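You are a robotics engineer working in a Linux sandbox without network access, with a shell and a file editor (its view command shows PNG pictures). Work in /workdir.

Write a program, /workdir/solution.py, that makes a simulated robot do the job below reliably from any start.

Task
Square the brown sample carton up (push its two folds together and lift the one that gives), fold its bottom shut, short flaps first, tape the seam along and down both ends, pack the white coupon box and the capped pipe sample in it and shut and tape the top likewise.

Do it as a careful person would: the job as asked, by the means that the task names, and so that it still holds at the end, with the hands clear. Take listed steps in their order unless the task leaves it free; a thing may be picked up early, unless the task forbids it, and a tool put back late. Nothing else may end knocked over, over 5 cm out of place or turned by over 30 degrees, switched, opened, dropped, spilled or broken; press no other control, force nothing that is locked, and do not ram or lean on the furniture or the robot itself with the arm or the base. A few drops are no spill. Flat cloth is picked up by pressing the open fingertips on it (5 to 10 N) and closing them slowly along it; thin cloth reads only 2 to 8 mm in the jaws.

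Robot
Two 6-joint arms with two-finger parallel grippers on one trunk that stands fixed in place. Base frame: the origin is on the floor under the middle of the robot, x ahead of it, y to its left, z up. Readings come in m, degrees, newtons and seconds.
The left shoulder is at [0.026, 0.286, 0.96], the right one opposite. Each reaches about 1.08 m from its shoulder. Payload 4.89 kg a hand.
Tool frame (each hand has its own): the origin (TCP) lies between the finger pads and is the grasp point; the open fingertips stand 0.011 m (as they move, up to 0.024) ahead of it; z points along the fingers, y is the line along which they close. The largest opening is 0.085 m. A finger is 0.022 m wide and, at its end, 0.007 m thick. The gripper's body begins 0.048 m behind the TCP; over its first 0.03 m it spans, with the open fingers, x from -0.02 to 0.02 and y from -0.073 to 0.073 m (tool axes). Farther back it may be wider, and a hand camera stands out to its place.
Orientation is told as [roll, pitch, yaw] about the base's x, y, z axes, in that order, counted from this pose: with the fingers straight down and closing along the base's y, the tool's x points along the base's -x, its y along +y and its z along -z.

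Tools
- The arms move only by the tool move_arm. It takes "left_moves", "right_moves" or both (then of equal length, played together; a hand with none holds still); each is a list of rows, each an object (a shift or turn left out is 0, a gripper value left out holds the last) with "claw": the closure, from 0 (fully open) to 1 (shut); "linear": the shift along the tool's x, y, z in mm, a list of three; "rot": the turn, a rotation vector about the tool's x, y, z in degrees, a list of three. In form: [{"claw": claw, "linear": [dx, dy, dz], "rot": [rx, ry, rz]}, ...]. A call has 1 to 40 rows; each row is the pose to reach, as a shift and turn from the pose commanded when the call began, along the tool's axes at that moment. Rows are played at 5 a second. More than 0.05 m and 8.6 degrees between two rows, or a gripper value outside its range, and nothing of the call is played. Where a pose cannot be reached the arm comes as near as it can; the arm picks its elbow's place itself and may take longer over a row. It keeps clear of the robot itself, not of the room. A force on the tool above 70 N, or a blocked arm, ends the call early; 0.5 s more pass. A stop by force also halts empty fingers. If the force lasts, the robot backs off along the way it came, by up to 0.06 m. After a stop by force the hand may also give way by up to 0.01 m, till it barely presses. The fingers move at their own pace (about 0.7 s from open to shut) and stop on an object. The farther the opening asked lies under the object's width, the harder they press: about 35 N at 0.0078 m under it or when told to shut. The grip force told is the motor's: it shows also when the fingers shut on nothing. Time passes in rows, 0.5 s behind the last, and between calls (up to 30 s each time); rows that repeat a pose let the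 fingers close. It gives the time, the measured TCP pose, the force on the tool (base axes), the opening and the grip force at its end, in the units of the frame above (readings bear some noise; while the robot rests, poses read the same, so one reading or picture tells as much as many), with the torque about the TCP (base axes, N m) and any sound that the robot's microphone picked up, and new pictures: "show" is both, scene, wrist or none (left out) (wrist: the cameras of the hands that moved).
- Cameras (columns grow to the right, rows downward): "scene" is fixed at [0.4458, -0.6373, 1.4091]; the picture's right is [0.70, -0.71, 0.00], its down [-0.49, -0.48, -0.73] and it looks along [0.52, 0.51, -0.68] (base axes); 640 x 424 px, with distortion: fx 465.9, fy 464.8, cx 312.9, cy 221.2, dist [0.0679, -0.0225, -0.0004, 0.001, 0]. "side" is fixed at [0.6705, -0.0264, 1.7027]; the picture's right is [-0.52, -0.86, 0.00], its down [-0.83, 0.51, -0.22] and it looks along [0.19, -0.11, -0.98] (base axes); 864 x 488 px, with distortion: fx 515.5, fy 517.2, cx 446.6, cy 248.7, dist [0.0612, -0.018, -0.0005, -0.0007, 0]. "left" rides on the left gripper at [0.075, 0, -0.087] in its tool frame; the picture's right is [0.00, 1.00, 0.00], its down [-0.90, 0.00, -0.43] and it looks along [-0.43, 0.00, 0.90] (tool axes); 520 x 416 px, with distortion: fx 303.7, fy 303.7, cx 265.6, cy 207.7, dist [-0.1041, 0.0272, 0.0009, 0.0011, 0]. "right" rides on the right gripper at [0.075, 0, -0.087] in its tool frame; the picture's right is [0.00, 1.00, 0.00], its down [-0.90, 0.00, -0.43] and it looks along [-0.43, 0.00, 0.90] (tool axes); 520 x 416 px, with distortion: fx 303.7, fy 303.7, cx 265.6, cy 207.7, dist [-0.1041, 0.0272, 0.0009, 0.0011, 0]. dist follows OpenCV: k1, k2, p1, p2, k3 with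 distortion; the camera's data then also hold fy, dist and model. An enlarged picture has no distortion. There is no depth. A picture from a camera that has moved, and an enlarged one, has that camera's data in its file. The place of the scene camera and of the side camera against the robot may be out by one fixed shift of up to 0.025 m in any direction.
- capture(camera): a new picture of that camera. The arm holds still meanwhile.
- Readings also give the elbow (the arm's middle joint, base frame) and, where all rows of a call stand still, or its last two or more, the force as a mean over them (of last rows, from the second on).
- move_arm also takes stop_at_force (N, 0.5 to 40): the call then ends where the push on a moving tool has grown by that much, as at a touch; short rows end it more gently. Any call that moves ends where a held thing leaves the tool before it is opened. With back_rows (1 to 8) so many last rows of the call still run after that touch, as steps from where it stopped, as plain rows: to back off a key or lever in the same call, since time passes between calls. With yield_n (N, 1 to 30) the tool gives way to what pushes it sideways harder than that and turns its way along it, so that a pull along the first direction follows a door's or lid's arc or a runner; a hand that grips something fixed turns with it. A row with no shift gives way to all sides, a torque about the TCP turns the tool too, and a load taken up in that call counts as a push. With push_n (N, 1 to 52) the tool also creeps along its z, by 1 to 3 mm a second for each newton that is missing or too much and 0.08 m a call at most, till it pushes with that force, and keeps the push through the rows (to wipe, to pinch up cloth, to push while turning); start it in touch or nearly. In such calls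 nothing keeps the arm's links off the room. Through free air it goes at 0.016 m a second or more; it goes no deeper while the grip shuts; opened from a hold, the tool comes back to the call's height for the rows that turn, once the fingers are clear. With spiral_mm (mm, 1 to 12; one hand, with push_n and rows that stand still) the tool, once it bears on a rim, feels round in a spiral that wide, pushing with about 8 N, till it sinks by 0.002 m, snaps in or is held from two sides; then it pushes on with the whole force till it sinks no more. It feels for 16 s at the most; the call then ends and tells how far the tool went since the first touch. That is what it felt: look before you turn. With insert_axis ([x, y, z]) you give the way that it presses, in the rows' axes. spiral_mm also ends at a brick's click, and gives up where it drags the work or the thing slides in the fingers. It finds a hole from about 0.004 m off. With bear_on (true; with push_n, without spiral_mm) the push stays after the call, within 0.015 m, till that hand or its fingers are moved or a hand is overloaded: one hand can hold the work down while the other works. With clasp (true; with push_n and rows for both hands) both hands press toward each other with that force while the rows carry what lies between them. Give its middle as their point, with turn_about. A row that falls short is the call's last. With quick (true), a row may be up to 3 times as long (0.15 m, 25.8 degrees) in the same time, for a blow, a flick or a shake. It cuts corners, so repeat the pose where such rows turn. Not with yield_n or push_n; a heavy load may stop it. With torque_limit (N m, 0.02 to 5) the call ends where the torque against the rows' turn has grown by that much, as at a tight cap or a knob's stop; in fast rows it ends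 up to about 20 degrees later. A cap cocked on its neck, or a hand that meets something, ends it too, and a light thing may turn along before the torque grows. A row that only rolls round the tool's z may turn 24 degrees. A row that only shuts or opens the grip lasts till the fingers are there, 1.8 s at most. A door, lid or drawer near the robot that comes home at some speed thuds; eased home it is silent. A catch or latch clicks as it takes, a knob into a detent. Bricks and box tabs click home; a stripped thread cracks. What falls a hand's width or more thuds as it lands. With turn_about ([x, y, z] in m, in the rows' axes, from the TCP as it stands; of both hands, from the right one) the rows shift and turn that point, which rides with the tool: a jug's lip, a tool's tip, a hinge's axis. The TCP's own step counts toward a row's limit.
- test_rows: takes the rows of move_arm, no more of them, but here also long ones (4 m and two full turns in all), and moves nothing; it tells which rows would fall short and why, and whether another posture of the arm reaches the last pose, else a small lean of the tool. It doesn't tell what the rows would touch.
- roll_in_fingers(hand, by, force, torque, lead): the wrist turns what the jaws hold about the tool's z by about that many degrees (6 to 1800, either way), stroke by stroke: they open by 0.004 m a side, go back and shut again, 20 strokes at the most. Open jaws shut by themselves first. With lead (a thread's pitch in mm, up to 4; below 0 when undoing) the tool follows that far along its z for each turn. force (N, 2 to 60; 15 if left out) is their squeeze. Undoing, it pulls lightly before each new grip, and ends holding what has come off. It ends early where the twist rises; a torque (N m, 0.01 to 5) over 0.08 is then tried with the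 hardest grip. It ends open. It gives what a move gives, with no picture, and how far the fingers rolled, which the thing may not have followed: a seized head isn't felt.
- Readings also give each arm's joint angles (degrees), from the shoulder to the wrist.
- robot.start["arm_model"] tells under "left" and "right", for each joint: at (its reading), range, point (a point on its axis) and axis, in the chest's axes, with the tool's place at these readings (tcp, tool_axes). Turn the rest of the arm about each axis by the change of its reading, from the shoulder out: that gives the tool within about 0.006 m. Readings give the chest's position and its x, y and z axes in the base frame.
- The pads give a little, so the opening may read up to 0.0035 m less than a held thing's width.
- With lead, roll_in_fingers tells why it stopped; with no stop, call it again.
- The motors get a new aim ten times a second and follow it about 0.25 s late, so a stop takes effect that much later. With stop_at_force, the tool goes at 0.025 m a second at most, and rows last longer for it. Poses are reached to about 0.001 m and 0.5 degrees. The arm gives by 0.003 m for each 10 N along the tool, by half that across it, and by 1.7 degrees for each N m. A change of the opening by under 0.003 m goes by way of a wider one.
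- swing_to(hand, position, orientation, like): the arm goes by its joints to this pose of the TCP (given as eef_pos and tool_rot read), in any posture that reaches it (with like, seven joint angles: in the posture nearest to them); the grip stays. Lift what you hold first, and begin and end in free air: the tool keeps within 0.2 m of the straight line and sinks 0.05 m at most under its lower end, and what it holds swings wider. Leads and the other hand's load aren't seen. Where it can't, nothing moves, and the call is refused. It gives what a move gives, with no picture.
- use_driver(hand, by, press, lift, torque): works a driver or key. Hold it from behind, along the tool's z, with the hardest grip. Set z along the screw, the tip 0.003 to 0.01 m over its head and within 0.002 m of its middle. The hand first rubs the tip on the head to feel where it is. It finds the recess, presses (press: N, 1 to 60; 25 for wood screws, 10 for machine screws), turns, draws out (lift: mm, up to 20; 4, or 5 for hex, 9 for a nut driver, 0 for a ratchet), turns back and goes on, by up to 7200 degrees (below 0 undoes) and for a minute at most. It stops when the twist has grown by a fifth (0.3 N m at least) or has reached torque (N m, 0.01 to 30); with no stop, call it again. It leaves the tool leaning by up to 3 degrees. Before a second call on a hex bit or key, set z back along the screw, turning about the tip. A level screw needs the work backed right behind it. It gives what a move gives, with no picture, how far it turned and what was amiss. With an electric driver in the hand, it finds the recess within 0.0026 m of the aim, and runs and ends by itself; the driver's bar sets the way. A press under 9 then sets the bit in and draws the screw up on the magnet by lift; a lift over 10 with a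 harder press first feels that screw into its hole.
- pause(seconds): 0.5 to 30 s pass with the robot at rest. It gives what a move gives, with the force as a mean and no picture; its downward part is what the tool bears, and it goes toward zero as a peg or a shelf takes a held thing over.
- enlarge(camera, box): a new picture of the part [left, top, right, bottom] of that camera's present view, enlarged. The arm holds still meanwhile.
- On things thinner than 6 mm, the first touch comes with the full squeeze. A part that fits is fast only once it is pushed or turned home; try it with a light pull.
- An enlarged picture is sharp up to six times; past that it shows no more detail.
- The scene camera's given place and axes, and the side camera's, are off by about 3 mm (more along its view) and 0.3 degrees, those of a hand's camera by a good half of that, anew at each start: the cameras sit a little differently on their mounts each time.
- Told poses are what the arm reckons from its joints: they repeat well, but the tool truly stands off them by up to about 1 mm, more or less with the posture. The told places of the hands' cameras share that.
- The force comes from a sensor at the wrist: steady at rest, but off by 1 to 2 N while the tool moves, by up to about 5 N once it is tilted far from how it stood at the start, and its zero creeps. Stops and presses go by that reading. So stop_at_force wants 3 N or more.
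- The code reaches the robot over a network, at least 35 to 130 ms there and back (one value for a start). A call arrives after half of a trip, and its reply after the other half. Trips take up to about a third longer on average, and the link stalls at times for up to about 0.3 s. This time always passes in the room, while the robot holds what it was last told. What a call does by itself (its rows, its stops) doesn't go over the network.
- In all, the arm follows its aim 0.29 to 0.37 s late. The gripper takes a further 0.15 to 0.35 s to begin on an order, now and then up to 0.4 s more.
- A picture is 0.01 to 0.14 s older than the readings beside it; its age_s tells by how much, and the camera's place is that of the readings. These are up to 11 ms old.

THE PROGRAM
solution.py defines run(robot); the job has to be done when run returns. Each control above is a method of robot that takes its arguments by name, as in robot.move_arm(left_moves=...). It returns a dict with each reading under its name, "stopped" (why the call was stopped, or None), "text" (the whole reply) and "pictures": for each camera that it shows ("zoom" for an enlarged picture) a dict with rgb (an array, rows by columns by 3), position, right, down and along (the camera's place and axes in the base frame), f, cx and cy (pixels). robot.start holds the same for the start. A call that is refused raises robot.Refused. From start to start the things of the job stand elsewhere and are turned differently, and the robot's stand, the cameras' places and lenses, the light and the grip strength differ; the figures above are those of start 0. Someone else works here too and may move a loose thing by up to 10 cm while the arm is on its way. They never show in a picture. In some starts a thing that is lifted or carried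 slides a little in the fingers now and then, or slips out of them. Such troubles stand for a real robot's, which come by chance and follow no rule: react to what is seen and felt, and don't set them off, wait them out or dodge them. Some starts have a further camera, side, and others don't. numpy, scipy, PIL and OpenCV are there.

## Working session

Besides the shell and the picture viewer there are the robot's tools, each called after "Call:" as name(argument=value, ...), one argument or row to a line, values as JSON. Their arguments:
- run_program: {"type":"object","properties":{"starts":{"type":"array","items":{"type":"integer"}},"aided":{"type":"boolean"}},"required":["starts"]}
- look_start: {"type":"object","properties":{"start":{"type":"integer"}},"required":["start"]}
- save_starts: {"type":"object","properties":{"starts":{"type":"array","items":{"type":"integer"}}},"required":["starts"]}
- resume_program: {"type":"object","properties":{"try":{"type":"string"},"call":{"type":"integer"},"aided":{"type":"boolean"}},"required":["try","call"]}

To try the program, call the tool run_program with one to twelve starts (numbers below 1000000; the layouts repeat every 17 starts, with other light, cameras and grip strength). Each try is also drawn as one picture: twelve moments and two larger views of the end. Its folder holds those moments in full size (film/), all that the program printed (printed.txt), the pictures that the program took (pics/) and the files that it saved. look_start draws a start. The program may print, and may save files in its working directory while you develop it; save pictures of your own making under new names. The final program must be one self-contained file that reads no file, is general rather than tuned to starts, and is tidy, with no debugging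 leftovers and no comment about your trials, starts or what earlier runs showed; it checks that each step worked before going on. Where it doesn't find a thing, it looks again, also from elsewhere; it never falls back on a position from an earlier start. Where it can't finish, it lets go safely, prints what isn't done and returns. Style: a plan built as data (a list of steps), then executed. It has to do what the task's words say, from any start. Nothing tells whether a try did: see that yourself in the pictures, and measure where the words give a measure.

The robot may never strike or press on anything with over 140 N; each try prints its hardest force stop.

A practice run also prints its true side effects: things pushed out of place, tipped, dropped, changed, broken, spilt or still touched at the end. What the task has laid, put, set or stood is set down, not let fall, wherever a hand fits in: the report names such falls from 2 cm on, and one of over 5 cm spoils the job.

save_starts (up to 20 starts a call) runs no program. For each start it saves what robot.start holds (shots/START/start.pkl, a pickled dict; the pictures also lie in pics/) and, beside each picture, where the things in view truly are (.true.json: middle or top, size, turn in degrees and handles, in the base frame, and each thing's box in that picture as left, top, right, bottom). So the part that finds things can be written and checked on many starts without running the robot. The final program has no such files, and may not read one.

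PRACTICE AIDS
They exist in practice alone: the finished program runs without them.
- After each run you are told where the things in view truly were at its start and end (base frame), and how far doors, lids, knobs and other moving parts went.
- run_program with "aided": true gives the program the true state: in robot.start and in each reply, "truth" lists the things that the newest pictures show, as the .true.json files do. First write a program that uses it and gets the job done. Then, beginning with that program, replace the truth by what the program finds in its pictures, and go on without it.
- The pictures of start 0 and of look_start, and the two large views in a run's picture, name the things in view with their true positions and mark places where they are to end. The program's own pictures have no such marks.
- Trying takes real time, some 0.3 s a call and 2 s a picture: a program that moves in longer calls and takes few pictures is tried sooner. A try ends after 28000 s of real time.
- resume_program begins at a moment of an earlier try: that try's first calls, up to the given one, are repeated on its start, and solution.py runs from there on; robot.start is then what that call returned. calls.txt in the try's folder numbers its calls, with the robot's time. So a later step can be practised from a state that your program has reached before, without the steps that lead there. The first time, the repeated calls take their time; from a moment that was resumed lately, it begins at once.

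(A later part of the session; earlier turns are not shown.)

```bash
cd /workdir && cat src/{core,things,vision,eyes,job}.py > solution.py && cp solution.py old/final_065.py && python3 -m py_compile solution.py && cat src/vision.py src/eyes.py; python3 -m pyflakes solution.py 2>&1 | head; grep -n "print(\|open(" solution.py
```

```text
# ---------------------------------------------------------------- seeing

SLOPES = 12
RED, ORANGE, PALE, BLUE = range(SLOPES, SLOPES + 4)


def ramp(values, low, high):
    return np.clip((values - low) / (high - low), 0, 1)


def log_levels(rgb, blur):
    return np.log(cv2.GaussianBlur(rgb.astype(np.float32), (0, 0), blur) + 15).transpose(2, 0, 1)


def evidence(rgb):
    """Maps of a picture, from 0 to 1: the edges of each slope, then each colour."""
    r, g, b = log_levels(rgb, 0.7)
    tones = np.dstack([(r + g + b) / 3, 2 * (r - g), 1.2 * (g - b)])
    du, dv = (cv2.Sobel(tones, cv2.CV_32F, i, 1 - i, scale=1 / 8) for i in (1, 0))
    v, u = np.mgrid[-6:7, -6:7]
    maps = []
    for angle in np.arange(SLOPES) * 180 / SLOPES:
        c, s = float(cos(angle)), float(sin(angle))
        streak = np.exp(-(u * c + v * s) ** 2 / 16 - (v * c - u * s) ** 2 / 0.5)
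        across, along = (np.linalg.norm(cv2.filter2D(d, -1, streak / streak.sum()), axis=2)
                         for d in (dv * c - du * s, du * c + dv * s))
        strength = np.maximum(across - 1.5 * along, 0)
        maps.append(strength / (strength + 0.025))
    red = ramp(r - g, 0.3, 0.45) * ramp(r - 2 * g + b, 0.3, 0.48)
    maps += [red, ramp(g - b, 0.55, 0.7), ramp(r - b, 0.35, 0.2) * ramp(b, 3.9, 4.2), ramp(b - r, 0.25, 0.5)]
    return np.array(maps, np.float32)


class View:
    """A picture of a hand's camera, with that hand's own fingers blanked out."""

    def __init__(self, picture, tool, opening):
        self.picture = picture
        self.camera = pose(picture["position"], np.column_stack([picture[k] for k in ("right", "down", "along")]))
        self.maps = evidence(picture["rgb"])
        self.clear = np.pad(np.ones(np.subtract(self.maps.shape[1:], 4), np.uint8), 2)
        self.spread = {}
        tip, inner = fingertip_reach(claw_for(opening)), opening / 2
        for side, part in itertools.product((-1, 1), (
                ((-0.012, 0.012), (inner - 0.002, inner + 0.015), (tip - 0.04, tip + 0.001)),
                ((-0.021, 0.021), (inner - 0.004, 0.075), (-0.058, tip - 0.037)))):
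            corners = np.array(list(itertools.product(*part))) * [1, side, 1]
            outline = np.column_stack(self.pixels(*apply(inverse(self.camera) @ tool, corners).T))
            cv2.fillConvexPoly(self.clear, cv2.convexHull(outline.astype(np.int32)), 0)

    def pixels(self, x, y, z):
        """Columns and rows of points given in the camera's frame."""
        p = self.picture
        k1, k2, p1, p2, k3 = map(float, p.get("dist", np.zeros(5)))
        z = np.maximum(z, 0.005)
        x, y = np.clip(x / z, -2, 2), np.clip(y / z, -2, 2)
        r2 = x * x + y * y
        scale = 1 + r2 * (k1 + r2 * (k2 + r2 * k3)) + 2 * (p1 * y + p2 * x)
        return p["f"] * (x * scale + p2 * r2) + p["cx"], p.get("fy", p["f"]) * (y * scale + p1 * r2) + p["cy"]

    def warmth(self, points):
        """How much more red than blue shows at each point; NaN where the picture does not show it."""
        r, _, b = log_levels(self.picture["rgb"], 1.5)
        u, v = self.pixels(*np.moveaxis(apply(inverse(self.camera), points), -1, 0))
        spots = np.clip(v, 0, r.shape[0] - 1).astype(int), np.clip(u, 0, r.shape[1] - 1).astype(int)
        return np.where(self.clear[spots], (r - b)[spots], np.nan)

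    def red_outline(self, last_row):
        """Rays, in the camera's frame, along the convex outline of the largest red patch."""
        p = self.picture
        r, g, b = log_levels(p["rgb"], 1)
        red = cv2.morphologyEx(((r - g > 0.45) & (g - b < 0.45)).astype(np.uint8), cv2.MORPH_OPEN, np.ones((7, 7)))
        patches = cv2.findContours(red, cv2.RETR_EXTERNAL, cv2.CHAIN_APPROX_NONE)[0]
        hull = cv2.convexHull(max(patches, key=cv2.contourArea, default=np.zeros((1, 1, 2), np.int32)))[:, 0]
        edge = np.vstack([np.linspace(a, b, 1 + abs(b - a).max()) for a, b in loop(hull)])[::4]
        edge = edge[(edge > 2).all(axis=1) & (edge < (red.shape[1] - 3, last_row)).all(axis=1), None]
        if len(edge) < 25:
            raise Failed("the gun's handle does not show in the hand")
        lens = np.array([[p["f"], 0, p["cx"]], [0, p.get("fy", p["f"]), p["cy"]], [0, 0, 1]])
        flat = cv2.undistortPoints(edge, lens, np.array(p.get("dist", np.zeros(5)), float))[:, 0]
        return np.column_stack([flat, np.ones(len(flat))])

    def tolerant_maps(self, slack):
        """The maps with each edge widened by so many pixels and set against its surroundings."""
        slack = int(round(slack))
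        if slack not in self.spread:
            disc = cv2.getStructuringElement(cv2.MORPH_ELLIPSE, (2 * slack + 1,) * 2)
            maps = self.maps * self.clear
            for k in range(SLOPES):
                wide = cv2.dilate(maps[k], disc)
                maps[k] = wide - cv2.blur(wide, (31 + 6 * slack,) * 2)
            self.spread[slack] = maps * self.clear
        return self.spread[slack]

    def match(self, model, frames, slack, stride):
        """How well the model shows in each of the frames, which share their axes, give or take slack metres."""
        seen = inverse(self.camera) @ frames
        middle = pose(seen[:, :3, 3].mean(axis=0), seen[0, :3, :3])
        shown = np.flatnonzero(model.visible_from(inverse(middle)[:3, 3]))[::stride]
        points, layers = model.points[shown], model.layers[shown]
        du, dv = np.subtract(self.pixels(*apply(middle, points + 0.001 * model.tangents[shown]).T),
                             self.pixels(*apply(middle, points).T))
        layers = np.where(layers < SLOPES, np.rint(np.arctan2(dv, du) / np.pi * SLOPES).astype(int) % SLOPES, layers)
        offsets, origins = (points @ middle[:3, :3].T).astype(np.float32), seen[:, :3, 3].astype(np.float32)
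        u, v = self.pixels(*(origins[:, k, None] + offsets[:, k] for k in range(3)))
        maps = self.tolerant_maps(slack * self.picture["f"] / np.linalg.norm(apply(middle, points.mean(axis=0))))
        u = np.clip(u + 0.5, 0, maps.shape[2] - 1).astype(np.int32)
        v = np.clip(v + 0.5, 0, maps.shape[1] - 1).astype(np.int32)
        hits, weights = maps[layers, v, u], model.weights[shown]
        red = (layers == RED) & (weights > 0)
        trust = ramp(hits[:, red].mean(axis=1), -0.2, 0.2) if red.any() else 1
        return trust * (hits @ weights) / weights[weights > 0].sum()


class Model:
    """What a thing looks like: points on its edges, points of known colour and the panels that hide them."""

    def __init__(self, panels, edges, spacing, patches=()):
        self.panels = np.array(panels, float)
        marks = []
        for a, b in np.array(edges, float):
            count = max(1, round(np.linalg.norm(b - a) / spacing))
            marks += [(a + (b - a) * (k + 0.5) / count, unit(b - a), 0, 1.0) for k in range(count)]
        edge_count = len(marks)
        for colour, share, points in patches:
            marks += [(point, np.zeros(3), colour, share * edge_count / len(points)) for point in points]
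        self.points, self.tangents, self.layers, self.weights = map(np.array, zip(*marks))
        self.radius = np.linalg.norm(self.points[:, :2], axis=1).max()

    def visible_from(self, eye):
        corner = self.panels[:, 0]
        a, b = self.panels[:, 1] - corner, self.panels[:, 3] - corner
        normal = np.cross(a, b)
        normal /= np.linalg.norm(normal, axis=1, keepdims=True)
        point_side = np.einsum("npk,pk->np", self.points[:, None] - corner, normal)
        eye_side = np.einsum("pk,pk->p", eye - corner, normal)
        behind = point_side * np.sign(eye_side) < -0.0025
        share = point_side / np.where(behind, point_side - eye_side, 1)
        hit = self.points[:, None] + share[..., None] * (eye - self.points)[:, None] - corner
        s, t = (np.einsum("npk,pk->np", hit, e) / (e * e).sum(axis=1) for e in (a, b))
        return ~(behind & (abs(s - 0.5) < 0.51) & (abs(t - 0.5) < 0.51)).any(axis=1)


def loop(points):
    return list(zip(points, np.roll(points, -1, axis=0)))


def rectangle(low, high, height):
    return grid((low[0], high[0]), (low[1], high[1]), height)[[0, 1, 3, 2]]


def prism(top, depth):
    """The panels and edges of an upright body with that top."""
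    foot = top - depth * Z
    panels = [[a, b, b - depth * Z, a - depth * Z] for a, b in loop(top)]
    panels += [rectangle(face.min(axis=0), face.max(axis=0), face[0, 2]) for face in (top, foot)]
    return panels, loop(top) + loop(foot) + (list(zip(top, foot)) if len(top) == 4 else [])


def tape_track(end, y):
    """The corners of a line along the tape of one end, in the carton's own frame."""
    x, z = HALF_LENGTH + CARD, LONG_HINGE + CARD / 2
    corners = np.array([[-x, y, z - TAPE_LEG], [-x, y, z], [x, y, z], [x, y, z - TAPE_LEG]])
    return corners * [1, 1, 1 if end == TOP else -1]


def carton_model(carton):
    frame = pose(carton.middle_height() * Z, carton.attitude)
    panels = carton.panels() + carton.middle_height() * Z
    edges = []
    for k, (wall, *flaps) in enumerate(panels.reshape(4, 3, 4, 3)):
        edges.append((wall[[1, 2]] + panels[(3 * k + 3) % 12][[0, 3]]) / 2)
        for flap, folds in zip(flaps, (carton.bottom, carton.top)):
            edges += loop(flap)[0 if folds[k % 2 == 0] else 1:1 if folds == (SHUT, SHUT) else 4]
    for end in (BOTTOM, TOP):
        if getattr(carton, end) == (SHUT, SHUT):
            for side in (-1, 1):
                edges += loop(apply(frame, tape_track(end, side * TAPE_WIDTH / 2)))[:3]
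    return Model(panels, edges, 0.01)


def box_model(rest):
    *half, height = Lie(BOX, rest, None).size() * [0.5, 0.5, 1]
    along, across = np.linspace(-0.036, 0.036, 7), half[1] * np.array([-1, 1])
    around = np.vstack([grid(along, across + [-0.025, 0.025], height / 2),
                        grid((-0.07, 0.07), np.linspace(*across, 4), height / 2)])
    return Model(*prism(rectangle(np.negative(half), half, height), height), 0.005,
                 [(PALE, 0.2, grid(along, np.linspace(*0.72 * across, 3), height)), (PALE, -0.2, around),
                  (BLUE, 0.1, grid(along, 0.64 * across, height))])


def pipe_model(rest):
    radius, _, half_height = PIPE.hull.max(axis=0)
    frame = PIPE.rests[rest]
    caps = [ring((0, 0), r * radius, z * half_height) for r in (0.4, 0.88) for z in (-1, 1)]
    caps += [ring((0, 0), radius, z * half_height) for z in (-0.85, 0.85)]
    panels, edges = prism(ring((0, 0), radius, half_height, 24), 2 * half_height)
    return Model(apply(frame, panels), apply(frame, edges), 0.004,
                 [(RED, 0.7, apply(frame, np.vstack(caps))), (RED, -0.6, ring((0, 0), 1.9 * radius, half_height)),
                  (ORANGE, -0.6, ring((0, 0), 1.9 * radius, 2 * half_height))])


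def gun_model(rest):
    frame = GUN.rests[rest]
    faces = GUN.height + np.array([-0.025, 0.025])
    strip = np.array([(0.177, 0.051, faces[0]), (0.225, -0.038, faces[0]),
                      (0.225, -0.038, faces[1]), (0.177, 0.051, faces[1])])
    parts = [([strip], loop(strip)[::2]),
             prism(rectangle((-0.06, -0.01), (0.064, 0.01), 0.046), 0.028),
             prism(ring(GUN.roll, GUN.roll_radius, faces[1], 24), 0.05),
             prism(ring(GUN.roller, GUN.roller_radius, faces[1], 12), 0.05),
             ([rectangle((0.055, -0.02), (0.18, 0.041), 0.003)],
              loop(GUN.plate) + loop(ring(GUN.roll, 0.037, faces[1], 24)))]
    panels, edges = (apply(frame, sum(lists, [])) for lists in zip(*parts))
    along = np.linspace(-0.05, 0.05, 9)
    handle = np.vstack([grid(along, (-0.005, 0.005), 0.018, 0.046), grid(along, (-0.01, 0.01), 0.024, 0.04)])
    patches = [(RED, 0.3, handle), (RED, -0.1, grid((-0.075, -0.09), [0], 0.032)),
               (RED, 0.12, ring(GUN.roll, 0.028, faces[1])), (ORANGE, 0.06, np.linspace(*strip[:2], 6) + 0.025 * Z),
               (ORANGE, 0.12, np.vstack([ring(GUN.roll, 0.046, z) for z in faces])),
               (ORANGE, 0.12, np.vstack([ring(GUN.roll, GUN.roll_radius, z) for z in (0.014, 0.044)])),
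               (PALE, 0.08, grid(np.linspace(0.07, 0.17, 5), (-0.005, 0.025), 0.0))]
    return Model(panels, edges, 0.007, [(colour, share, apply(frame, points)) for colour, share, points in patches])


def scan(views, model, floor, middle, reach, step):
    """Scores the places on a grid around the middle; gives the best (score, place) for each turn."""
    steps = (step, step, np.degrees(1.3 * step / model.radius))
    xs, ys, turns = (m + s * np.arange(-np.ceil(r / s), np.ceil(r / s) + 1) for m, r, s in zip(middle, reach, steps))
    spots = grid(xs, ys, floor)
    found = []
    for turn in turns:
        frames = np.tile(pose(axes=rot(Z, turn)), (len(spots), 1, 1))
        frames[:, :3, 3] = spots
        for stride in (7, 1) if len(spots) > 1000 else (1,):
            scores = np.mean([view.match(model, frames, 0.6 * step, stride) for view in views], axis=0)
            frames = frames[np.argsort(-scores)[:200]]
        found.append((scores.max(), np.array([*frames[0, :2, 3], turn])))
    return sorted(found, key=lambda pair: -pair[0])


def locate(views, model, middle, reach, floor=TABLE):
    """The best (score, place) of a model, searched from coarse to fine within reach of the middle."""
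    turning = 1 if reach[2] else 0
    found = scan(views, model, floor, middle, reach, 0.009)
    for keep, span, step in ((4, 0.009, 0.003), (2, 0.003, 0.001)):
        near = (span, span, turning * np.degrees(1.3 * span / model.radius))
        found = sorted((scan(views, model, floor, place, near, step)[0] for _, place in found[:keep]),
                       key=lambda pair: -pair[0])
    return found[0]


MODELS = {thing: [model_of(rest) for rest in range(len(thing.rests))]
          for thing, model_of in ((BOX, box_model), (PIPE, pipe_model), (GUN, gun_model))}
TURN_RANGES = {BOX: (90, 90), PIPE: (0, 90), GUN: (180,) * len(GUN.rests)}
LEAST_SCORE = {BOX: 0.33, PIPE: 0.42, GUN: 0.3, Carton: 0.12}
SURE_SCORE = 0.43


class Eyes:
    """Finds the things of the job in the pictures of the hands' cameras."""

    def __init__(self, robot, arms):
        self.robot, self.arms = robot, arms

    def views(self, hands):
        return [View(self.robot.capture(camera=h)["pictures"][h], self.arms.measured(h), self.arms.opening(h))
                for h in hands]

    def find_carton(self, shapes, views, middle, reach):
        """The shape that fits best and its place, or None."""
        score, place, shape = max(((*locate(views, carton_model(shape), middle, reach), shape) for shape in shapes),
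                                  key=lambda found: found[0])
        return (shape, place) if score > LEAST_SCORE[Carton] else None

    def find_thing(self, thing, views, near, reach, floor=TABLE):
        """How a thing lies within reach of a point, or None."""
        best, lie = LEAST_SCORE[thing], None
        for rest, model in enumerate(MODELS[thing]):
            score, place = locate(views, model, (*near[:2], 0), (reach, reach, TURN_RANGES[thing][rest]), floor)
            if score > best:
                best, lie = score, Lie(thing, rest, place, score)
            if thing is GUN and rest == Gun.FLAT and score > SURE_SCORE:
                break
        return lie

    def hand_on_gun(self, as_gripped=None):
        """The right hand's shift on the gun (see Gun.shifted_grasp), from the handle's outline in its own camera.

        The outline leaves some play, so the fit leans toward the shift that was seen when the gun was gripped,
        and it takes the handle to slide out of the fingers rather than deeper into them.
        """
        view, = self.views([RIGHT])
        rays = view.red_outline(300)
        camera = inverse(self.arms.measured(RIGHT)) @ view.camera
        depths = np.geomspace(0.015, 0.2, 100)
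        if as_gripped is None:
            guess, pull = np.zeros(5), [0.3, 0.3, 0.3, 1, 1]
        else:
            guess, pull = as_gripped, [0.2, 1, 1.7, 3.1, 1]

        def misses(shift):
            points = apply(GUN.shifted_grasp(shift) @ camera, rays[:, None] * depths[:, None])
            beyond = abs(points - GUN.handle) - GUN.handle_half_size + GUN.handle_rounding
            distance = np.linalg.norm(np.maximum(beyond, 0), axis=2) + np.minimum(beyond.max(axis=2), 0)
            pixels = ((distance - GUN.handle_rounding) / depths).min(axis=1) * view.picture["f"]
            deeper = max(0, guess[2] - shift[2])
            return np.concatenate([np.arcsinh(pixels), (shift - guess) * pull, [4 * deeper]])

        fit = min((least_squares(misses, guess - [slid, 0, 0, 0, 0], ftol=1e-4) for slid in (0, 30, 75)),
                  key=lambda option: option.cost)
        if np.median(abs(fit.fun)) > np.arcsinh(15):
            raise Failed("the gun's handle lies askew in the hand")
        return fit.x

    def taped_shares(self, carton, place, end, views):
        """How much tape shows on one end wall, along the seam and on the other end wall, each from 0 to 1."""
        frame = on_table(place) @ pose(carton.middle_height() * Z, carton.attitude)
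        tracks = np.array([apply(frame, tape_track(end, y * TAPE_WIDTH)) for y in (0, -0.9, 0.9)])
        shares = []
        for face in range(3):
            points = np.linspace(tracks[:, face], tracks[:, face + 1], 12)[2:-2]
            normal = frame[:3, :3] @ (-X, Z if end == TOP else -Z, X)[face]
            facing = [view for view in views if unit(view.camera[:3, 3] - points[0, 0]) @ normal > 0.2]
            tints = np.reshape([view.warmth(points) for view in facing], (-1, *points.shape[:2]))
            shares.append((tints[..., 0] - np.fmax(tints[..., 1], tints[..., 2]) > 0.2).any(axis=0).mean())
        return shares


python3.13: No module named pyflakes
1537:        print(f"Trouble at '{name}': {problem}")
1559:            print("Not done: " + "; ".join(left.name for left in PLAN[k:]) + ".")
1561:    print("The carton is packed, shut and taped.")
```

Call:
run_program(
  starts=[136,137,138,139,140,141,142,143,144,145,146,147],
)

```text
start 136: the program ran to its end; ended at 925 s after 416 calls; force stops 0; side effects: none; picture: runs/065_start136/film.png
truly, at the start (base frame, m): brown sample carton middle [0.806, -0.149, 0.742], turned -80.0 degrees; white coupon box middle [0.887, 0.082, 0.756], turned -154.0 degrees; brown sample carton inside top [0.763, -0.156, 0.818], turned -80.0 degrees; capped pipe sample middle [0.86, 0.173, 0.762], turned 8.0 degrees; brown sample carton back bottom flap middle [0.744, -0.311, 0.751], turned to 0.0 degrees (shut 90.0, open 0.0); brown sample carton right bottom flap middle [0.754, -0.345, 0.744], turned to -0.0 degrees (shut 90.0, open 0.0); brown sample carton front bottom flap middle [0.719, -0.163, 0.742], turned to 0.0 degrees (shut 90.0, open 0.0); brown sample carton left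 bottom flap middle [0.717, -0.128, 0.748], turned to 0.0 degrees (shut 90.0, open 0.0); brown sample carton back wall middle [0.832, -0.296, 0.751], turned to 178.0 degrees (shut 90.0, open 0.0); brown sample carton right wall middle [0.838, -0.331, 0.744], turned to 2.0 degrees (shut 90.0, open 0.0); brown sample carton left wall middle [0.801, -0.114, 0.748], turned to 2.0 degrees (shut 90.0, open 0.0); brown sample carton back top flap middle [0.919, -0.281, 0.751], turned to 0.0 degrees (shut 90.0, open 0.0); brown sample carton right top flap middle [0.921, -0.317, 0.744], turned to -0.0 degrees (shut 90.0, open 0.0); brown sample carton front top flap middle [0.894, -0.134, 0.742], turned to 0.0 degrees (shut 90.0, open 0.0)
truly, at the end (base frame, m): brown sample carton middle [0.724, 0.024, 0.792], turned 1.0 degrees; white coupon box middle [0.73, -0.087, 0.763], turned 3.0 degrees; brown sample carton inside top [0.726, -0.053, 0.748], turned 1.0 degrees; capped pipe sample middle [0.73, -0.013, 0.765], turned -148.0 degrees; brown sample carton back top flap middle [0.733, -0.091, 0.843], turned to 90.1 degrees (shut 90.0, open 0.0); brown sample carton front top flap middle [0.725, -0.014, 0.843], turned to 90.4 degrees (shut 90.0, open 0.0); brown sample carton left top flap middle [0.655, -0.053, 0.839], turned to 90.7 degrees (shut 90.0, open 0.0); brown sample carton back wall middle [0.734, -0.13, 0.792], turned to 92.1 degrees (shut 90.0, open 0.0); brown sample carton right top flap middle [0.803, -0.052, 0.838], turned to 92.1 degrees (shut 90.0, open 0.0); brown sample carton left wall middle [0.617, -0.056, 0.792], turned to 87.9 degrees (shut 90.0, open 0.0)
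truly, parts that move: brown sample carton back bottom flap turns from 90 (shut) to 0 (open) degrees: 0 at the start, 0 to 90.4 on the way, 90 at the end; brown sample carton right bottom flap turns from 90 (shut) to 0 (open) degrees: -0 at the start, -1 to 165 on the way, 89.7 at the end; brown sample carton front bottom flap turns from 90 (shut) to 0 (open) degrees: 0 at the start, -0.6 to 90.4 on the way, 90 at the end; brown sample carton left bottom flap turns from 90 (shut) to 0 (open) degrees: 0 at the start, -3.7 to 172 on the way, 89.7 at the end; brown sample carton back wall turns from 90 (shut) to 0 (open) degrees: 178 at the start, 45 to 178 on the way, 92.1 at the end; brown sample carton right wall turns from 90 (shut) to 0 (open) degrees: 2 at the start, 2 to 135 on the way, 87.9 at the end; brown sample carton left wall turns from 90 (shut) to 0 (open) degrees: 2 at the start, 2 to 135 on the way, 87.9 at the end; brown sample carton back top flap turns from 90 (shut) to 0 (open) degrees: 0 at the start, 0 to 90.4 on the way, 90.1 at the end
The carton is packed, shut and taped.

start 137: the program ran to its end; ended at 938 s after 422 calls; force stops 0; side effects: none; picture: runs/065_start137/film.png
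truly, at the start (base frame, m): brown sample carton middle [0.797, -0.136, 0.742], turned -76.0 degrees; white coupon box middle [0.664, 0.089, 0.756], turned -53.0 degrees; brown sample carton inside top [0.753, -0.147, 0.818], turned -76.0 degrees; capped pipe sample middle [0.792, 0.222, 0.762], turned -123.0 degrees; brown sample carton back bottom flap middle [0.748, -0.303, 0.751], turned to 0.0 degrees (shut 90.0, open 0.0); brown sample carton back wall middle [0.834, -0.281, 0.751], turned to 178.0 degrees (shut 90.0, open 0.0); brown sample carton front bottom flap middle [0.711, -0.158, 0.742], turned to 0.0 degrees (shut 90.0, open 0.0); red tape gun middle [0.882, -0.488, 0.769], turned 2.0 degrees; brown sample carton left bottom flap middle [0.706, -0.123, 0.748], turned to 0.0 degrees (shut 90.0, open 0.0); brown sample carton back top flap middle [0.92, -0.259, 0.751], turned to 0.0 degrees (shut 90.0, open 0.0); brown sample carton left wall middle [0.788, -0.102, 0.748], turned to 2.0 degrees (shut 90.0, open 0.0); brown sample carton front top flap middle [0.883, -0.114, 0.742], turned to 0.0 degrees (shut 90.0, open 0.0); brown sample carton left top flap middle [0.87, -0.081, 0.748], turned to 0.0 degrees (shut 90.0, open 0.0)
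truly, at the end (base frame, m): brown sample carton middle [0.722, 0.026, 0.792], turned 1.0 degrees; white coupon box middle [0.73, -0.088, 0.763], turned -177.0 degrees; brown sample carton inside top [0.723, -0.051, 0.748], turned 1.0 degrees; capped pipe sample middle [0.726, -0.011, 0.765], turned 68.0 degrees; brown sample carton front top flap middle [0.722, -0.012, 0.843], turned to 90.4 degrees (shut 90.0, open 0.0); brown sample carton back top flap middle [0.729, -0.089, 0.843], turned to 90.1 degrees (shut 90.0, open 0.0); brown sample carton left top flap middle [0.652, -0.051, 0.839], turned to 90.4 degrees (shut 90.0, open 0.0); brown sample carton back wall middle [0.729, -0.128, 0.792], turned to 92.2 degrees (shut 90.0, open 0.0); brown sample carton right top flap middle [0.799, -0.051, 0.837], turned to 92.6 degrees (shut 90.0, open 0.0); brown sample carton left wall middle [0.614, -0.053, 0.792], turned to 87.8 degrees (shut 90.0, open 0.0)
truly, parts that move: brown sample carton back bottom flap turns from 90 (shut) to 0 (open) degrees: 0 at the start, 0 to 90.4 on the way, 90 at the end; brown sample carton back wall turns from 90 (shut) to 0 (open) degrees: 178 at the start, 45 to 178 on the way, 92.2 at the end; brown sample carton front bottom flap turns from 90 (shut) to 0 (open) degrees: 0 at the start, -0.3 to 90.4 on the way, 90 at the end; brown sample carton left bottom flap turns from 90 (shut) to 0 (open) degrees: 0 at the start, -2.4 to 170.4 on the way, 89.7 at the end; brown sample carton back top flap turns from 90 (shut) to 0 (open) degrees: 0 at the start, -0.5 to 90.4 on the way, 90.1 at the end; brown sample carton left wall turns from 90 (shut) to 0 (open) degrees: 2 at the start, 2 to 135 on the way, 87.8 at the end; brown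 sample carton front top flap turns from 90 (shut) to 0 (open) degrees: 0 at the start, 0 to 90.4 on the way, 90.4 at the end; brown sample carton left top flap turns from 90 (shut) to 0 (open) degrees: 0 at the start, 0 to 164.8 on the way, 90.4 at the end
The carton is packed, shut and taped.

start 138: the program ran to its end; ended at 909 s after 405 calls; force stops 0; side effects: none; picture: runs/065_start138/film.png
truly, at the start (base frame, m): brown sample carton middle [0.781, 0.004, 0.742], turned -99.0 degrees; white coupon box middle [0.809, 0.193, 0.756], turned -103.0 degrees; brown sample carton inside top [0.737, 0.011, 0.818], turned -99.0 degrees; capped pipe sample middle [0.73, 0.247, 0.762], turned 161.0 degrees; brown sample carton right bottom flap middle [0.667, -0.165, 0.744], turned to -0.0 degrees (shut 90.0, open 0.0); brown sample carton right wall middle [0.751, -0.179, 0.744], turned to 2.0 degrees (shut 90.0, open 0.0); brown sample carton back bottom flap middle [0.669, -0.13, 0.751], turned to 0.0 degrees (shut 90.0, open 0.0); brown sample carton back wall middle [0.757, -0.144, 0.751], turned to 178.0 degrees (shut 90.0, open 0.0); brown sample carton back top flap middle [0.845, -0.158, 0.751], turned to 0.0 degrees (shut 90.0, open 0.0); red tape gun middle [0.834, -0.436, 0.769], turned 10.0 degrees; brown sample carton front bottom flap middle [0.693, 0.018, 0.742], turned to 0.0 degrees (shut 90.0, open 0.0); brown sample carton left bottom flap middle [0.703, 0.052, 0.748], turned to 0.0 degrees (shut 90.0, open 0.0); brown sample carton front top flap middle [0.869, -0.01, 0.742], turned to 0.0 degrees (shut 90.0, open 0.0); brown sample carton left wall middle [0.786, 0.039, 0.748], turned to 2.0 degrees (shut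 90.0, open 0.0); brown sample carton left top flap middle [0.87, 0.025, 0.748], turned to 0.0 degrees (shut 90.0, open 0.0)
truly, at the end (base frame, m): brown sample carton middle [0.724, 0.025, 0.792], turned 2.0 degrees; white coupon box middle [0.728, -0.092, 0.763], turned -178.0 degrees; brown sample carton inside top [0.726, -0.052, 0.748], turned 2.0 degrees; capped pipe sample middle [0.726, -0.015, 0.765], turned -10.0 degrees; brown sample carton back top flap middle [0.732, -0.09, 0.843], turned to 90.1 degrees (shut 90.0, open 0.0); brown sample carton front top flap middle [0.725, -0.013, 0.843], turned to 90.4 degrees (shut 90.0, open 0.0); brown sample carton left top flap middle [0.655, -0.052, 0.837], turned to 93.3 degrees (shut 90.0, open 0.0); brown sample carton back wall middle [0.734, -0.128, 0.792], turned to 92.2 degrees (shut 90.0, open 0.0); brown sample carton right top flap middle [0.802, -0.051, 0.838], turned to 91.1 degrees (shut 90.0, open 0.0); brown sample carton left wall middle [0.617, -0.055, 0.792], turned to 87.8 degrees (shut 90.0, open 0.0)
truly, parts that move: brown sample carton right bottom flap turns from 90 (shut) to 0 (open) degrees: -0 at the start, -0 to 172 on the way, 89.7 at the end; brown sample carton right wall turns from 90 (shut) to 0 (open) degrees: 2 at the start, 2 to 135 on the way, 87.8 at the end; brown sample carton back bottom flap turns from 90 (shut) to 0 (open) degrees: 0 at the start, 0 to 90.5 on the way, 90 at the end; brown sample carton back wall turns from 90 (shut) to 0 (open) degrees: 178 at the start, 45 to 178 on the way, 92.2 at the end; brown sample carton back top flap turns from 90 (shut) to 0 (open) degrees: 0 at the start, -0.1 to 90.4 on the way, 90.1 at the end; brown sample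 carton front bottom flap turns from 90 (shut) to 0 (open) degrees: 0 at the start, -0.3 to 90.4 on the way, 90 at the end; brown sample carton left bottom flap turns from 90 (shut) to 0 (open) degrees: 0 at the start, -2.1 to 165.1 on the way, 89.7 at the end; brown sample carton front top flap turns from 90 (shut) to 0 (open) degrees: 0 at the start, -0.1 to 90.4 on the way, 90.4 at the end
The carton is packed, shut and taped.

start 139: the program ran to its end; ended at 946 s after 434 calls; force stops 0; side effects: none; picture: runs/065_start139/film.png
truly, at the start (base frame, m): brown sample carton middle [0.701, -0.291, 0.742], turned -73.0 degrees; white coupon box middle [0.844, -0.059, 0.756], turned 67.0 degrees; brown sample carton inside top [0.658, -0.304, 0.818], turned -73.0 degrees; capped pipe sample middle [0.651, -0.096, 0.762], turned -170.0 degrees; brown sample carton back bottom flap middle [0.66, -0.461, 0.751], turned to 0.0 degrees (shut 90.0, open 0.0); brown sample carton right bottom flap middle [0.674, -0.493, 0.744], turned to -0.0 degrees (shut 90.0, open 0.0); brown sample carton back wall middle [0.745, -0.434, 0.751], turned to 178.0 degrees (shut 90.0, open 0.0); brown sample carton right wall middle [0.755, -0.468, 0.744], turned to 2.0 degrees (shut 90.0, open 0.0); brown sample carton front bottom flap middle [0.616, -0.317, 0.742], turned to 0.0 degrees (shut 90.0, open 0.0); brown sample carton left bottom flap middle [0.609, -0.283, 0.748], turned to 0.0 degrees (shut 90.0, open 0.0); brown sample carton back top flap middle [0.83, -0.408, 0.751], turned to 0.0 degrees (shut 90.0, open 0.0); brown sample carton right top flap middle [0.836, -0.443, 0.744], turned to -0.0 degrees (shut 90.0, open 0.0); brown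 sample carton left wall middle [0.69, -0.258, 0.748], turned to 2.0 degrees (shut 90.0, open 0.0); red tape gun middle [0.817, -0.669, 0.769], turned 16.0 degrees; brown sample carton front top flap middle [0.785, -0.265, 0.742], turned to 0.0 degrees (shut 90.0, open 0.0); brown sample carton left top flap middle [0.771, -0.233, 0.748], turned to 0.0 degrees (shut 90.0, open 0.0)
truly, at the end (base frame, m): brown sample carton middle [0.722, 0.024, 0.792], turned 2.0 degrees; white coupon box middle [0.733, -0.092, 0.763], turned -177.0 degrees; brown sample carton inside top [0.725, -0.053, 0.748], turned 2.0 degrees; capped pipe sample middle [0.729, -0.017, 0.765], turned 36.0 degrees; brown sample carton front top flap middle [0.724, -0.014, 0.843], turned to 90.4 degrees (shut 90.0, open 0.0); brown sample carton back top flap middle [0.731, -0.091, 0.843], turned to 90.1 degrees (shut 90.0, open 0.0); brown sample carton left top flap middle [0.654, -0.053, 0.839], turned to 90.8 degrees (shut 90.0, open 0.0); brown sample carton back wall middle [0.732, -0.129, 0.792], turned to 92.2 degrees (shut 90.0, open 0.0); brown sample carton right top flap middle [0.801, -0.052, 0.838], turned to 92.2 degrees (shut 90.0, open 0.0); brown sample carton left wall middle [0.616, -0.056, 0.792], turned to 87.8 degrees (shut 90.0, open 0.0)
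truly, parts that move: brown sample carton back bottom flap turns from 90 (shut) to 0 (open) degrees: 0 at the start, 0 to 90.4 on the way, 90 at the end; brown sample carton right bottom flap turns from 90 (shut) to 0 (open) degrees: -0 at the start, -0.4 to 167 on the way, 89.7 at the end; brown sample carton back wall turns from 90 (shut) to 0 (open) degrees: 178 at the start, 45 to 178 on the way, 92.2 at the end; brown sample carton right wall turns from 90 (shut) to 0 (open) degrees: 2 at the start, 2 to 135 on the way, 87.8 at the end; brown sample carton front bottom flap turns from 90 (shut) to 0 (open) degrees: 0 at the start, -0.3 to 90.4 on the way, 90 at the end; brown sample carton left bottom flap turns from 90 (shut) to 0 (open) degrees: 0 at the start, -2.2 to 169.6 on the way, 89.7 at the end; brown sample carton back top flap turns from 90 (shut) to 0 (open) degrees: 0 at the start, -0.1 to 90.4 on the way, 90.1 at the end; brown sample carton right top flap turns from 90 (shut) to 0 (open) degrees: -0 at the start, -0 to 170.3 on the way, 92.2 at the end
Trouble at 'slide the flat carton between the hands': the flat carton is not on the work spot
The carton is packed, shut and taped.

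start 140: the program ran to its end; ended at 1274 s after 591 calls; force stops 0; side effects: none; picture: runs/065_start140/film.png
truly, at the start (base frame, m): brown sample carton middle [0.857, -0.057, 0.742], turned -83.0 degrees; white coupon box middle [0.998, 0.248, 0.756], turned -28.0 degrees; brown sample carton inside top [0.813, -0.062, 0.818], turned -83.0 degrees; capped pipe sample middle [0.815, 0.23, 0.762], turned -21.0 degrees; brown sample carton back bottom flap middle [0.787, -0.216, 0.751], turned to 0.0 degrees (shut 90.0, open 0.0); brown sample carton right bottom flap middle [0.795, -0.25, 0.744], turned to -0.0 degrees (shut 90.0, open 0.0); brown sample carton front bottom flap middle [0.769, -0.067, 0.742], turned to 0.0 degrees (shut 90.0, open 0.0); brown sample carton left bottom flap middle [0.768, -0.032, 0.748], turned to 0.0 degrees (shut 90.0, open 0.0)
truly, at the end (base frame, m): brown sample carton middle [0.717, 0.036, 0.792], turned 0.0 degrees; white coupon box middle [0.718, -0.08, 0.763], turned -179.0 degrees; brown sample carton inside top [0.716, -0.041, 0.748], turned 0.0 degrees; capped pipe sample middle [0.719, -0.004, 0.765], turned 169.0 degrees; brown sample carton back top flap middle [0.721, -0.087, 0.866], turned to 52.4 degrees (shut 90.0, open 0.0); brown sample carton front top flap middle [0.716, 0.006, 0.867], turned to 52.1 degrees (shut 90.0, open 0.0); brown sample carton left top flap middle [0.645, -0.039, 0.838], turned to 92.4 degrees (shut 90.0, open 0.0); brown sample carton back wall middle [0.721, -0.118, 0.792], turned to 92.2 degrees (shut 90.0, open 0.0); brown sample carton right top flap middle [0.792, -0.043, 0.837], turned to 93.0 degrees (shut 90.0, open 0.0); brown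 sample carton left wall middle [0.607, -0.04, 0.792], turned to 87.8 degrees (shut 90.0, open 0.0)
truly, parts that move: brown sample carton back bottom flap turns from 90 (shut) to 0 (open) degrees: 0 at the start, 0 to 90.4 on the way, 90 at the end; brown sample carton right bottom flap turns from 90 (shut) to 0 (open) degrees: -0 at the start, -0.7 to 170.7 on the way, 89.8 at the end; brown sample carton front bottom flap turns from 90 (shut) to 0 (open) degrees: 0 at the start, -0.3 to 90.4 on the way, 90 at the end; brown sample carton left bottom flap turns from 90 (shut) to 0 (open) degrees: 0 at the start, -2.9 to 170.7 on the way, 89.7 at the end; brown sample carton left wall turns from 90 (shut) to 0 (open) degrees: 2 at the start, 2 to 135 on the way, 87.8 at the end; brown sample carton left top flap turns from 90 (shut) to 0 (open) degrees: 0 at the start, 0 to 170 on the way, 92.4 at the end; brown sample carton front top flap turns from 90 (shut) to 0 (open) degrees: 0 at the start, -0.3 to 90.4 on the way, 52.1 at the end; brown sample carton back top flap turns from 90 (shut) to 0 (open) degrees: 0 at the start, -0.5 to 90.4 on the way, 52.4 at the end
d pose now lies on the row's line, as far along as the tool got
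Trouble at 'tape the top': the carton does not have the shape that it should
Trouble at 'tape the top': a move ended early: stopped in row 2 (right hand): the force on the tool changed by as much as was asked; the commanded pose now lies on the row's line, as far along as the tool got
Trouble at 'tape the top': the carton does not have the shape that it should
Trouble at 'tape the top': a move ended early: stopped in row 2 (right hand): the force on the tool changed by as much as was asked; the commanded pose now lies on the row's line, as far along as the tool got
Trouble at 'tape the top': the carton does not have the shape that it should
Trouble at 'tape the top': a move ended early: stopped in row 2 (right hand): the force on the tool changed by as much as was asked; the commanded pose now lies on the row's line, as far along as the tool got
Trouble at 'tape the top': the carton does not have the shape that it should
Trouble at 'tape the top': a move ended early: stopped in row 2 (right hand): the force on the tool changed by as much as was asked; the commanded pose now lies on the row's line, as far along as the tool got
Trouble at 'tape the top': the carton does not have the shape that it should
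Trouble at 'tape the top': a move ended early: stopped in row 2 (right hand): the force on the tool changed by as much as was asked; the commanded pose now lies on the row's line, as far along as the tool got
Trouble at 'tape the top': the carton does not have the shape that it should
Trouble at 'tape the top': a move ended early: stopped in row 2 (right hand): the force on the tool changed by as much as was asked; the commanded pose now lies on the row's line, as far along as the tool got
Trouble at 'tape the top': the carton does not have the shape that it should
Trouble at 'tape the top': a move ended early: stopped in row 2 (right hand): the force on the tool changed by as much as was asked; the commanded pose now lies on the row's line, as far along as the tool got
Trouble at 'tape the top': the carton does not have the shape that it should
Trouble at 'tape the top': a move ended early: stopped in row 2 (right hand): the force on the tool changed by as much as was asked; the commanded pose now lies on the row's line, as far along as the tool got
Trouble at 'tape the top': the carton does not have the shape that it should
Not done: tape the top; leave the tape gun in its place after the top.

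start 141: the program ran to its end; ended at 1210 s after 498 calls; force stops 0; side effects: none; picture: runs/065_start141/film.png
truly, at the start (base frame, m): brown sample carton middle [0.765, -0.081, 0.742], turned -55.0 degrees; white coupon box middle [0.888, 0.122, 0.756], turned -102.0 degrees; brown sample carton inside top [0.729, -0.106, 0.818], turned -55.0 degrees; capped pipe sample middle [0.744, 0.186, 0.762], turned -25.0 degrees; brown sample carton left bottom flap middle [0.676, -0.1, 0.748], turned to 0.0 degrees (shut 90.0, open 0.0); brown sample carton front bottom flap middle [0.692, -0.131, 0.742], turned to 0.0 degrees (shut 90.0, open 0.0); brown sample carton left top flap middle [0.815, -0.004, 0.748], turned to 0.0 degrees (shut 90.0, open 0.0); brown sample carton back bottom flap middle [0.777, -0.255, 0.751], turned to 0.0 degrees (shut 90.0, open 0.0); brown sample carton left wall middle [0.745, -0.052, 0.748], turned to 2.0 degrees (shut 90.0, open 0.0); brown sample carton front top flap middle [0.839, -0.03, 0.742], turned to 0.0 degrees (shut 90.0, open 0.0); brown sample carton back wall middle [0.851, -0.204, 0.751], turned to 178.0 degrees (shut 90.0, open 0.0)
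truly, at the end (base frame, m): brown sample carton middle [0.723, 0.024, 0.792], turned 2.0 degrees; white coupon box middle [0.732, -0.087, 0.763], turned -178.0 degrees; brown sample carton inside top [0.725, -0.053, 0.748], turned 2.0 degrees; capped pipe sample middle [0.728, -0.011, 0.765], turned 173.0 degrees; brown sample carton back top flap middle [0.731, -0.091, 0.843], turned to 90.2 degrees (shut 90.0, open 0.0); brown sample carton front top flap middle [0.724, -0.014, 0.843], turned to 90.4 degrees (shut 90.0, open 0.0); brown sample carton left top flap middle [0.654, -0.054, 0.838], turned to 91.8 degrees (shut 90.0, open 0.0); brown sample carton back wall middle [0.732, -0.129, 0.792], turned to 91.9 degrees (shut 90.0, open 0.0); brown sample carton right top flap middle [0.801, -0.052, 0.838], turned to 92.4 degrees (shut 90.0, open 0.0); brown sample carton left wall middle [0.616, -0.056, 0.792], turned to 88.1 degrees (shut 90.0, open 0.0)
truly, parts that move: brown sample carton left bottom flap turns from 90 (shut) to 0 (open) degrees: 0 at the start, -2 to 166.2 on the way, 89.7 at the end; brown sample carton front bottom flap turns from 90 (shut) to 0 (open) degrees: 0 at the start, -0.5 to 90.4 on the way, 90 at the end; brown sample carton left top flap turns from 90 (shut) to 0 (open) degrees: 0 at the start, 0 to 168.8 on the way, 91.8 at the end; brown sample carton back bottom flap turns from 90 (shut) to 0 (open) degrees: 0 at the start, 0 to 90.4 on the way, 90 at the end; brown sample carton left wall turns from 90 (shut) to 0 (open) degrees: 2 at the start, 2 to 135 on the way, 88.1 at the end; brown sample carton front top flap turns from 90 (shut) to 0 (open) degrees: 0 at the start, 0 to 90.4 on the way, 90.4 at the end; brown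 sample carton back wall turns from 90 (shut) to 0 (open) degrees: 178 at the start, 45 to 178 on the way, 91.9 at the end; brown sample carton right bottom flap turns from 90 (shut) to 0 (open) degrees: -0 at the start, -0.1 to 171.6 on the way, 89.7 at the end
Trouble at 'tape the bottom': the roller does not bear on the carton
Trouble at 'let go': a move ended early: stopped in row 11 (right hand): the held thing left the tool; the commanded pose is now the measured one
Trouble at 'tape the bottom': the tape is not cut off
The carton is packed, shut and taped.

start 142: the program ran to its end; ended at 944 s after 404 calls; force stops 0; side effects: none; picture: runs/065_start142/film.png
truly, at the start (base frame, m): brown sample carton middle [0.806, -0.134, 0.742], turned -117.0 degrees; white coupon box middle [0.94, 0.062, 0.756], turned -16.0 degrees; brown sample carton inside top [0.767, -0.114, 0.818], turned -117.0 degrees; capped pipe sample middle [0.783, 0.182, 0.762], turned -20.0 degrees; brown sample carton right bottom flap middle [0.647, -0.261, 0.744], turned to -0.0 degrees (shut 90.0, open 0.0); brown sample carton back bottom flap middle [0.659, -0.228, 0.751], turned to 0.0 degrees (shut 90.0, open 0.0); brown sample carton right wall middle [0.723, -0.299, 0.744], turned to 2.0 degrees (shut 90.0, open 0.0); brown sample carton back wall middle [0.739, -0.268, 0.751], turned to 178.0 degrees (shut 90.0, open 0.0); brown sample carton right top flap middle [0.798, -0.337, 0.744], turned to -0.0 degrees (shut 90.0, open 0.0); brown sample carton back top flap middle [0.818, -0.308, 0.751], turned to 0.0 degrees (shut 90.0, open 0.0); brown sample carton front bottom flap middle [0.727, -0.094, 0.742], turned to 0.0 degrees (shut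 90.0, open 0.0); brown sample carton left bottom flap middle [0.746, -0.064, 0.748], turned to 0.0 degrees (shut 90.0, open 0.0); brown sample carton left wall middle [0.822, -0.103, 0.748], turned to 2.0 degrees (shut 90.0, open 0.0); red tape gun middle [0.818, -0.575, 0.769], turned 17.0 degrees; brown sample carton front top flap middle [0.886, -0.174, 0.742], turned to 0.0 degrees (shut 90.0, open 0.0); brown sample carton left top flap middle [0.898, -0.141, 0.748], turned to 0.0 degrees (shut 90.0, open 0.0)
truly, at the end (base frame, m): brown sample carton middle [0.724, 0.025, 0.792], turned 2.0 degrees; white coupon box middle [0.725, -0.092, 0.763], turned -178.0 degrees; brown sample carton inside top [0.727, -0.051, 0.748], turned 2.0 degrees; capped pipe sample middle [0.727, -0.013, 0.765], turned 171.0 degrees; brown sample carton back top flap middle [0.732, -0.09, 0.843], turned to 90.1 degrees (shut 90.0, open 0.0); brown sample carton front top flap middle [0.725, -0.013, 0.843], turned to 90.4 degrees (shut 90.0, open 0.0); brown sample carton left top flap middle [0.655, -0.053, 0.837], turned to 93.1 degrees (shut 90.0, open 0.0); brown sample carton back wall middle [0.733, -0.128, 0.792], turned to 91.8 degrees (shut 90.0, open 0.0); brown sample carton right top flap middle [0.802, -0.05, 0.838], turned to 91.4 degrees (shut 90.0, open 0.0); brown sample carton left wall middle [0.617, -0.055, 0.792], turned to 88.2 degrees (shut 90.0, open 0.0)
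truly, parts that move: brown sample carton right bottom flap turns from 90 (shut) to 0 (open) degrees: -0 at the start, -1.2 to 168.8 on the way, 89.7 at the end; brown sample carton back bottom flap turns from 90 (shut) to 0 (open) degrees: 0 at the start, 0 to 90.4 on the way, 90 at the end; brown sample carton right wall turns from 90 (shut) to 0 (open) degrees: 2 at the start, 2 to 135 on the way, 88.2 at the end; brown sample carton back wall turns from 90 (shut) to 0 (open) degrees: 178 at the start, 45 to 178 on the way, 91.8 at the end; brown sample carton right top flap turns from 90 (shut) to 0 (open) degrees: -0 at the start, -0 to 167.1 on the way, 91.4 at the end; brown sample carton back top flap turns from 90 (shut) to 0 (open) degrees: 0 at the start, -0.1 to 90.4 on the way, 90.1 at the end; brown sample carton front bottom flap turns from 90 (shut) to 0 (open) degrees: 0 at the start, -0.2 to 90.4 on the way, 90 at the end; brown sample carton left bottom flap turns from 90 (shut) to 0 (open) degrees: 0 at the start, -2.8 to 169.5 on the way, 89.7 at the end
The carton is packed, shut and taped.

start 143: the program ran to its end; ended at 1027 s after 465 calls; force stops 0; side effects: none; picture: runs/065_start143/film.png
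truly, at the start (base frame, m): brown sample carton middle [0.804, -0.144, 0.742], turned -80.0 degrees; white coupon box middle [0.867, 0.025, 0.756], turned -179.0 degrees; brown sample carton inside top [0.76, -0.152, 0.818], turned -80.0 degrees; capped pipe sample middle [0.691, 0.097, 0.762], turned -112.0 degrees; brown sample carton back bottom flap middle [0.741, -0.307, 0.751], turned to 0.0 degrees (shut 90.0, open 0.0); brown sample carton front bottom flap middle [0.716, -0.159, 0.742], turned to 0.0 degrees (shut 90.0, open 0.0); brown sample carton left bottom flap middle [0.714, -0.124, 0.748], turned to 0.0 degrees (shut 90.0, open 0.0); brown sample carton back wall middle [0.829, -0.292, 0.751], turned to 178.0 degrees (shut 90.0, open 0.0)
truly, at the end (base frame, m): brown sample carton middle [0.725, 0.024, 0.792], turned 1.0 degrees; white coupon box middle [0.73, -0.087, 0.763], turned 1.0 degrees; brown sample carton inside top [0.727, -0.053, 0.748], turned 1.0 degrees; capped pipe sample middle [0.729, -0.013, 0.765], turned 89.0 degrees; brown sample carton back top flap middle [0.731, -0.091, 0.843], turned to 90.2 degrees (shut 90.0, open 0.0); brown sample carton front top flap middle [0.726, -0.014, 0.843], turned to 90.4 degrees (shut 90.0, open 0.0); brown sample carton left top flap middle [0.655, -0.054, 0.838], turned to 92.1 degrees (shut 90.0, open 0.0); brown sample carton back wall middle [0.732, -0.13, 0.792], turned to 91.5 degrees (shut 90.0, open 0.0); brown sample carton right top flap middle [0.802, -0.052, 0.837], turned to 92.6 degrees (shut 90.0, open 0.0); brown sample carton left wall middle [0.617, -0.056, 0.792], turned to 88.5 degrees (shut 90.0, open 0.0)
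truly, parts that move: brown sample carton back bottom flap turns from 90 (shut) to 0 (open) degrees: 0 at the start, 0 to 90.4 on the way, 90 at the end; brown sample carton front bottom flap turns from 90 (shut) to 0 (open) degrees: 0 at the start, -0.5 to 90.4 on the way, 90 at the end; brown sample carton left bottom flap turns from 90 (shut) to 0 (open) degrees: 0 at the start, -3.2 to 167.9 on the way, 89.7 at the end; brown sample carton back wall turns from 90 (shut) to 0 (open) degrees: 178 at the start, 45 to 178 on the way, 91.5 at the end; brown sample carton left wall turns from 90 (shut) to 0 (open) degrees: 2 at the start, 2 to 135 on the way, 88.5 at the end; brown sample carton left top flap turns from 90 (shut) to 0 (open) degrees: 0 at the start, 0 to 167.3 on the way, 92.1 at the end; brown sample carton front top flap turns from 90 (shut) to 0 (open) degrees: 0 at the start, -0.2 to 90.4 on the way, 90.4 at the end; brown sample carton back top flap turns from 90 (shut) to 0 (open) degrees: 0 at the start, -0.3 to 90.4 on the way, 90.2 at the end
Trouble at 'tape the top': a move ended early: stopped in row 20 (right hand): the held thing left the tool; the commanded pose is now the measured one
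Trouble at 'tape the top': the carton does not have the shape that it should
Trouble at 'tape the top': the tape gun does not lie ready
Trouble at 'tape the top': the carton does not have the shape that it should
The carton is packed, shut and taped.

start 144: the program ran to its end; ended at 1461 s after 550 calls; force stops 0; side effects: none; picture: runs/065_start144/film.png
truly, at the start (base frame, m): brown sample carton middle [0.777, -0.087, 0.742], turned -112.0 degrees; white coupon box middle [0.692, 0.123, 0.756], turned -117.0 degrees; brown sample carton inside top [0.735, -0.071, 0.818], turned -112.0 degrees; capped pipe sample middle [0.913, 0.104, 0.762], turned 90.0 degrees; brown sample carton back bottom flap middle [0.639, -0.193, 0.751], turned to 0.0 degrees (shut 90.0, open 0.0); brown sample carton back wall middle [0.721, -0.226, 0.751], turned to 178.0 degrees (shut 90.0, open 0.0); brown sample carton back top flap middle [0.803, -0.259, 0.751], turned to 0.0 degrees (shut 90.0, open 0.0); brown sample carton front bottom flap middle [0.694, -0.054, 0.742], turned to 0.0 degrees (shut 90.0, open 0.0); brown sample carton left bottom flap middle [0.711, -0.023, 0.748], turned to 0.0 degrees (shut 90.0, open 0.0); brown sample carton left wall middle [0.79, -0.055, 0.748], turned to 2.0 degrees (shut 90.0, open 0.0); red tape gun middle [0.839, -0.435, 0.769], turned 26.0 degrees; brown sample carton front top flap middle [0.859, -0.12, 0.742], turned to 0.0 degrees (shut 90.0, open 0.0)
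truly, at the end (base frame, m): brown sample carton middle [0.72, 0.026, 0.792], turned 2.0 degrees; white coupon box middle [0.726, -0.091, 0.763], turned 4.0 degrees; brown sample carton inside top [0.723, -0.051, 0.748], turned 2.0 degrees; capped pipe sample middle [0.723, -0.012, 0.765], turned -69.0 degrees; brown sample carton front top flap middle [0.721, -0.012, 0.843], turned to 90.4 degrees (shut 90.0, open 0.0); brown sample carton back top flap middle [0.73, -0.089, 0.843], turned to 90.1 degrees (shut 90.0, open 0.0); brown sample carton left top flap middle [0.652, -0.051, 0.838], turned to 91.9 degrees (shut 90.0, open 0.0); brown sample carton back wall middle [0.731, -0.127, 0.792], turned to 92.4 degrees (shut 90.0, open 0.0); brown sample carton right top flap middle [0.799, -0.05, 0.837], turned to 93.3 degrees (shut 90.0, open 0.0); brown sample carton left wall middle [0.614, -0.054, 0.792], turned to 87.6 degrees (shut 90.0, open 0.0)
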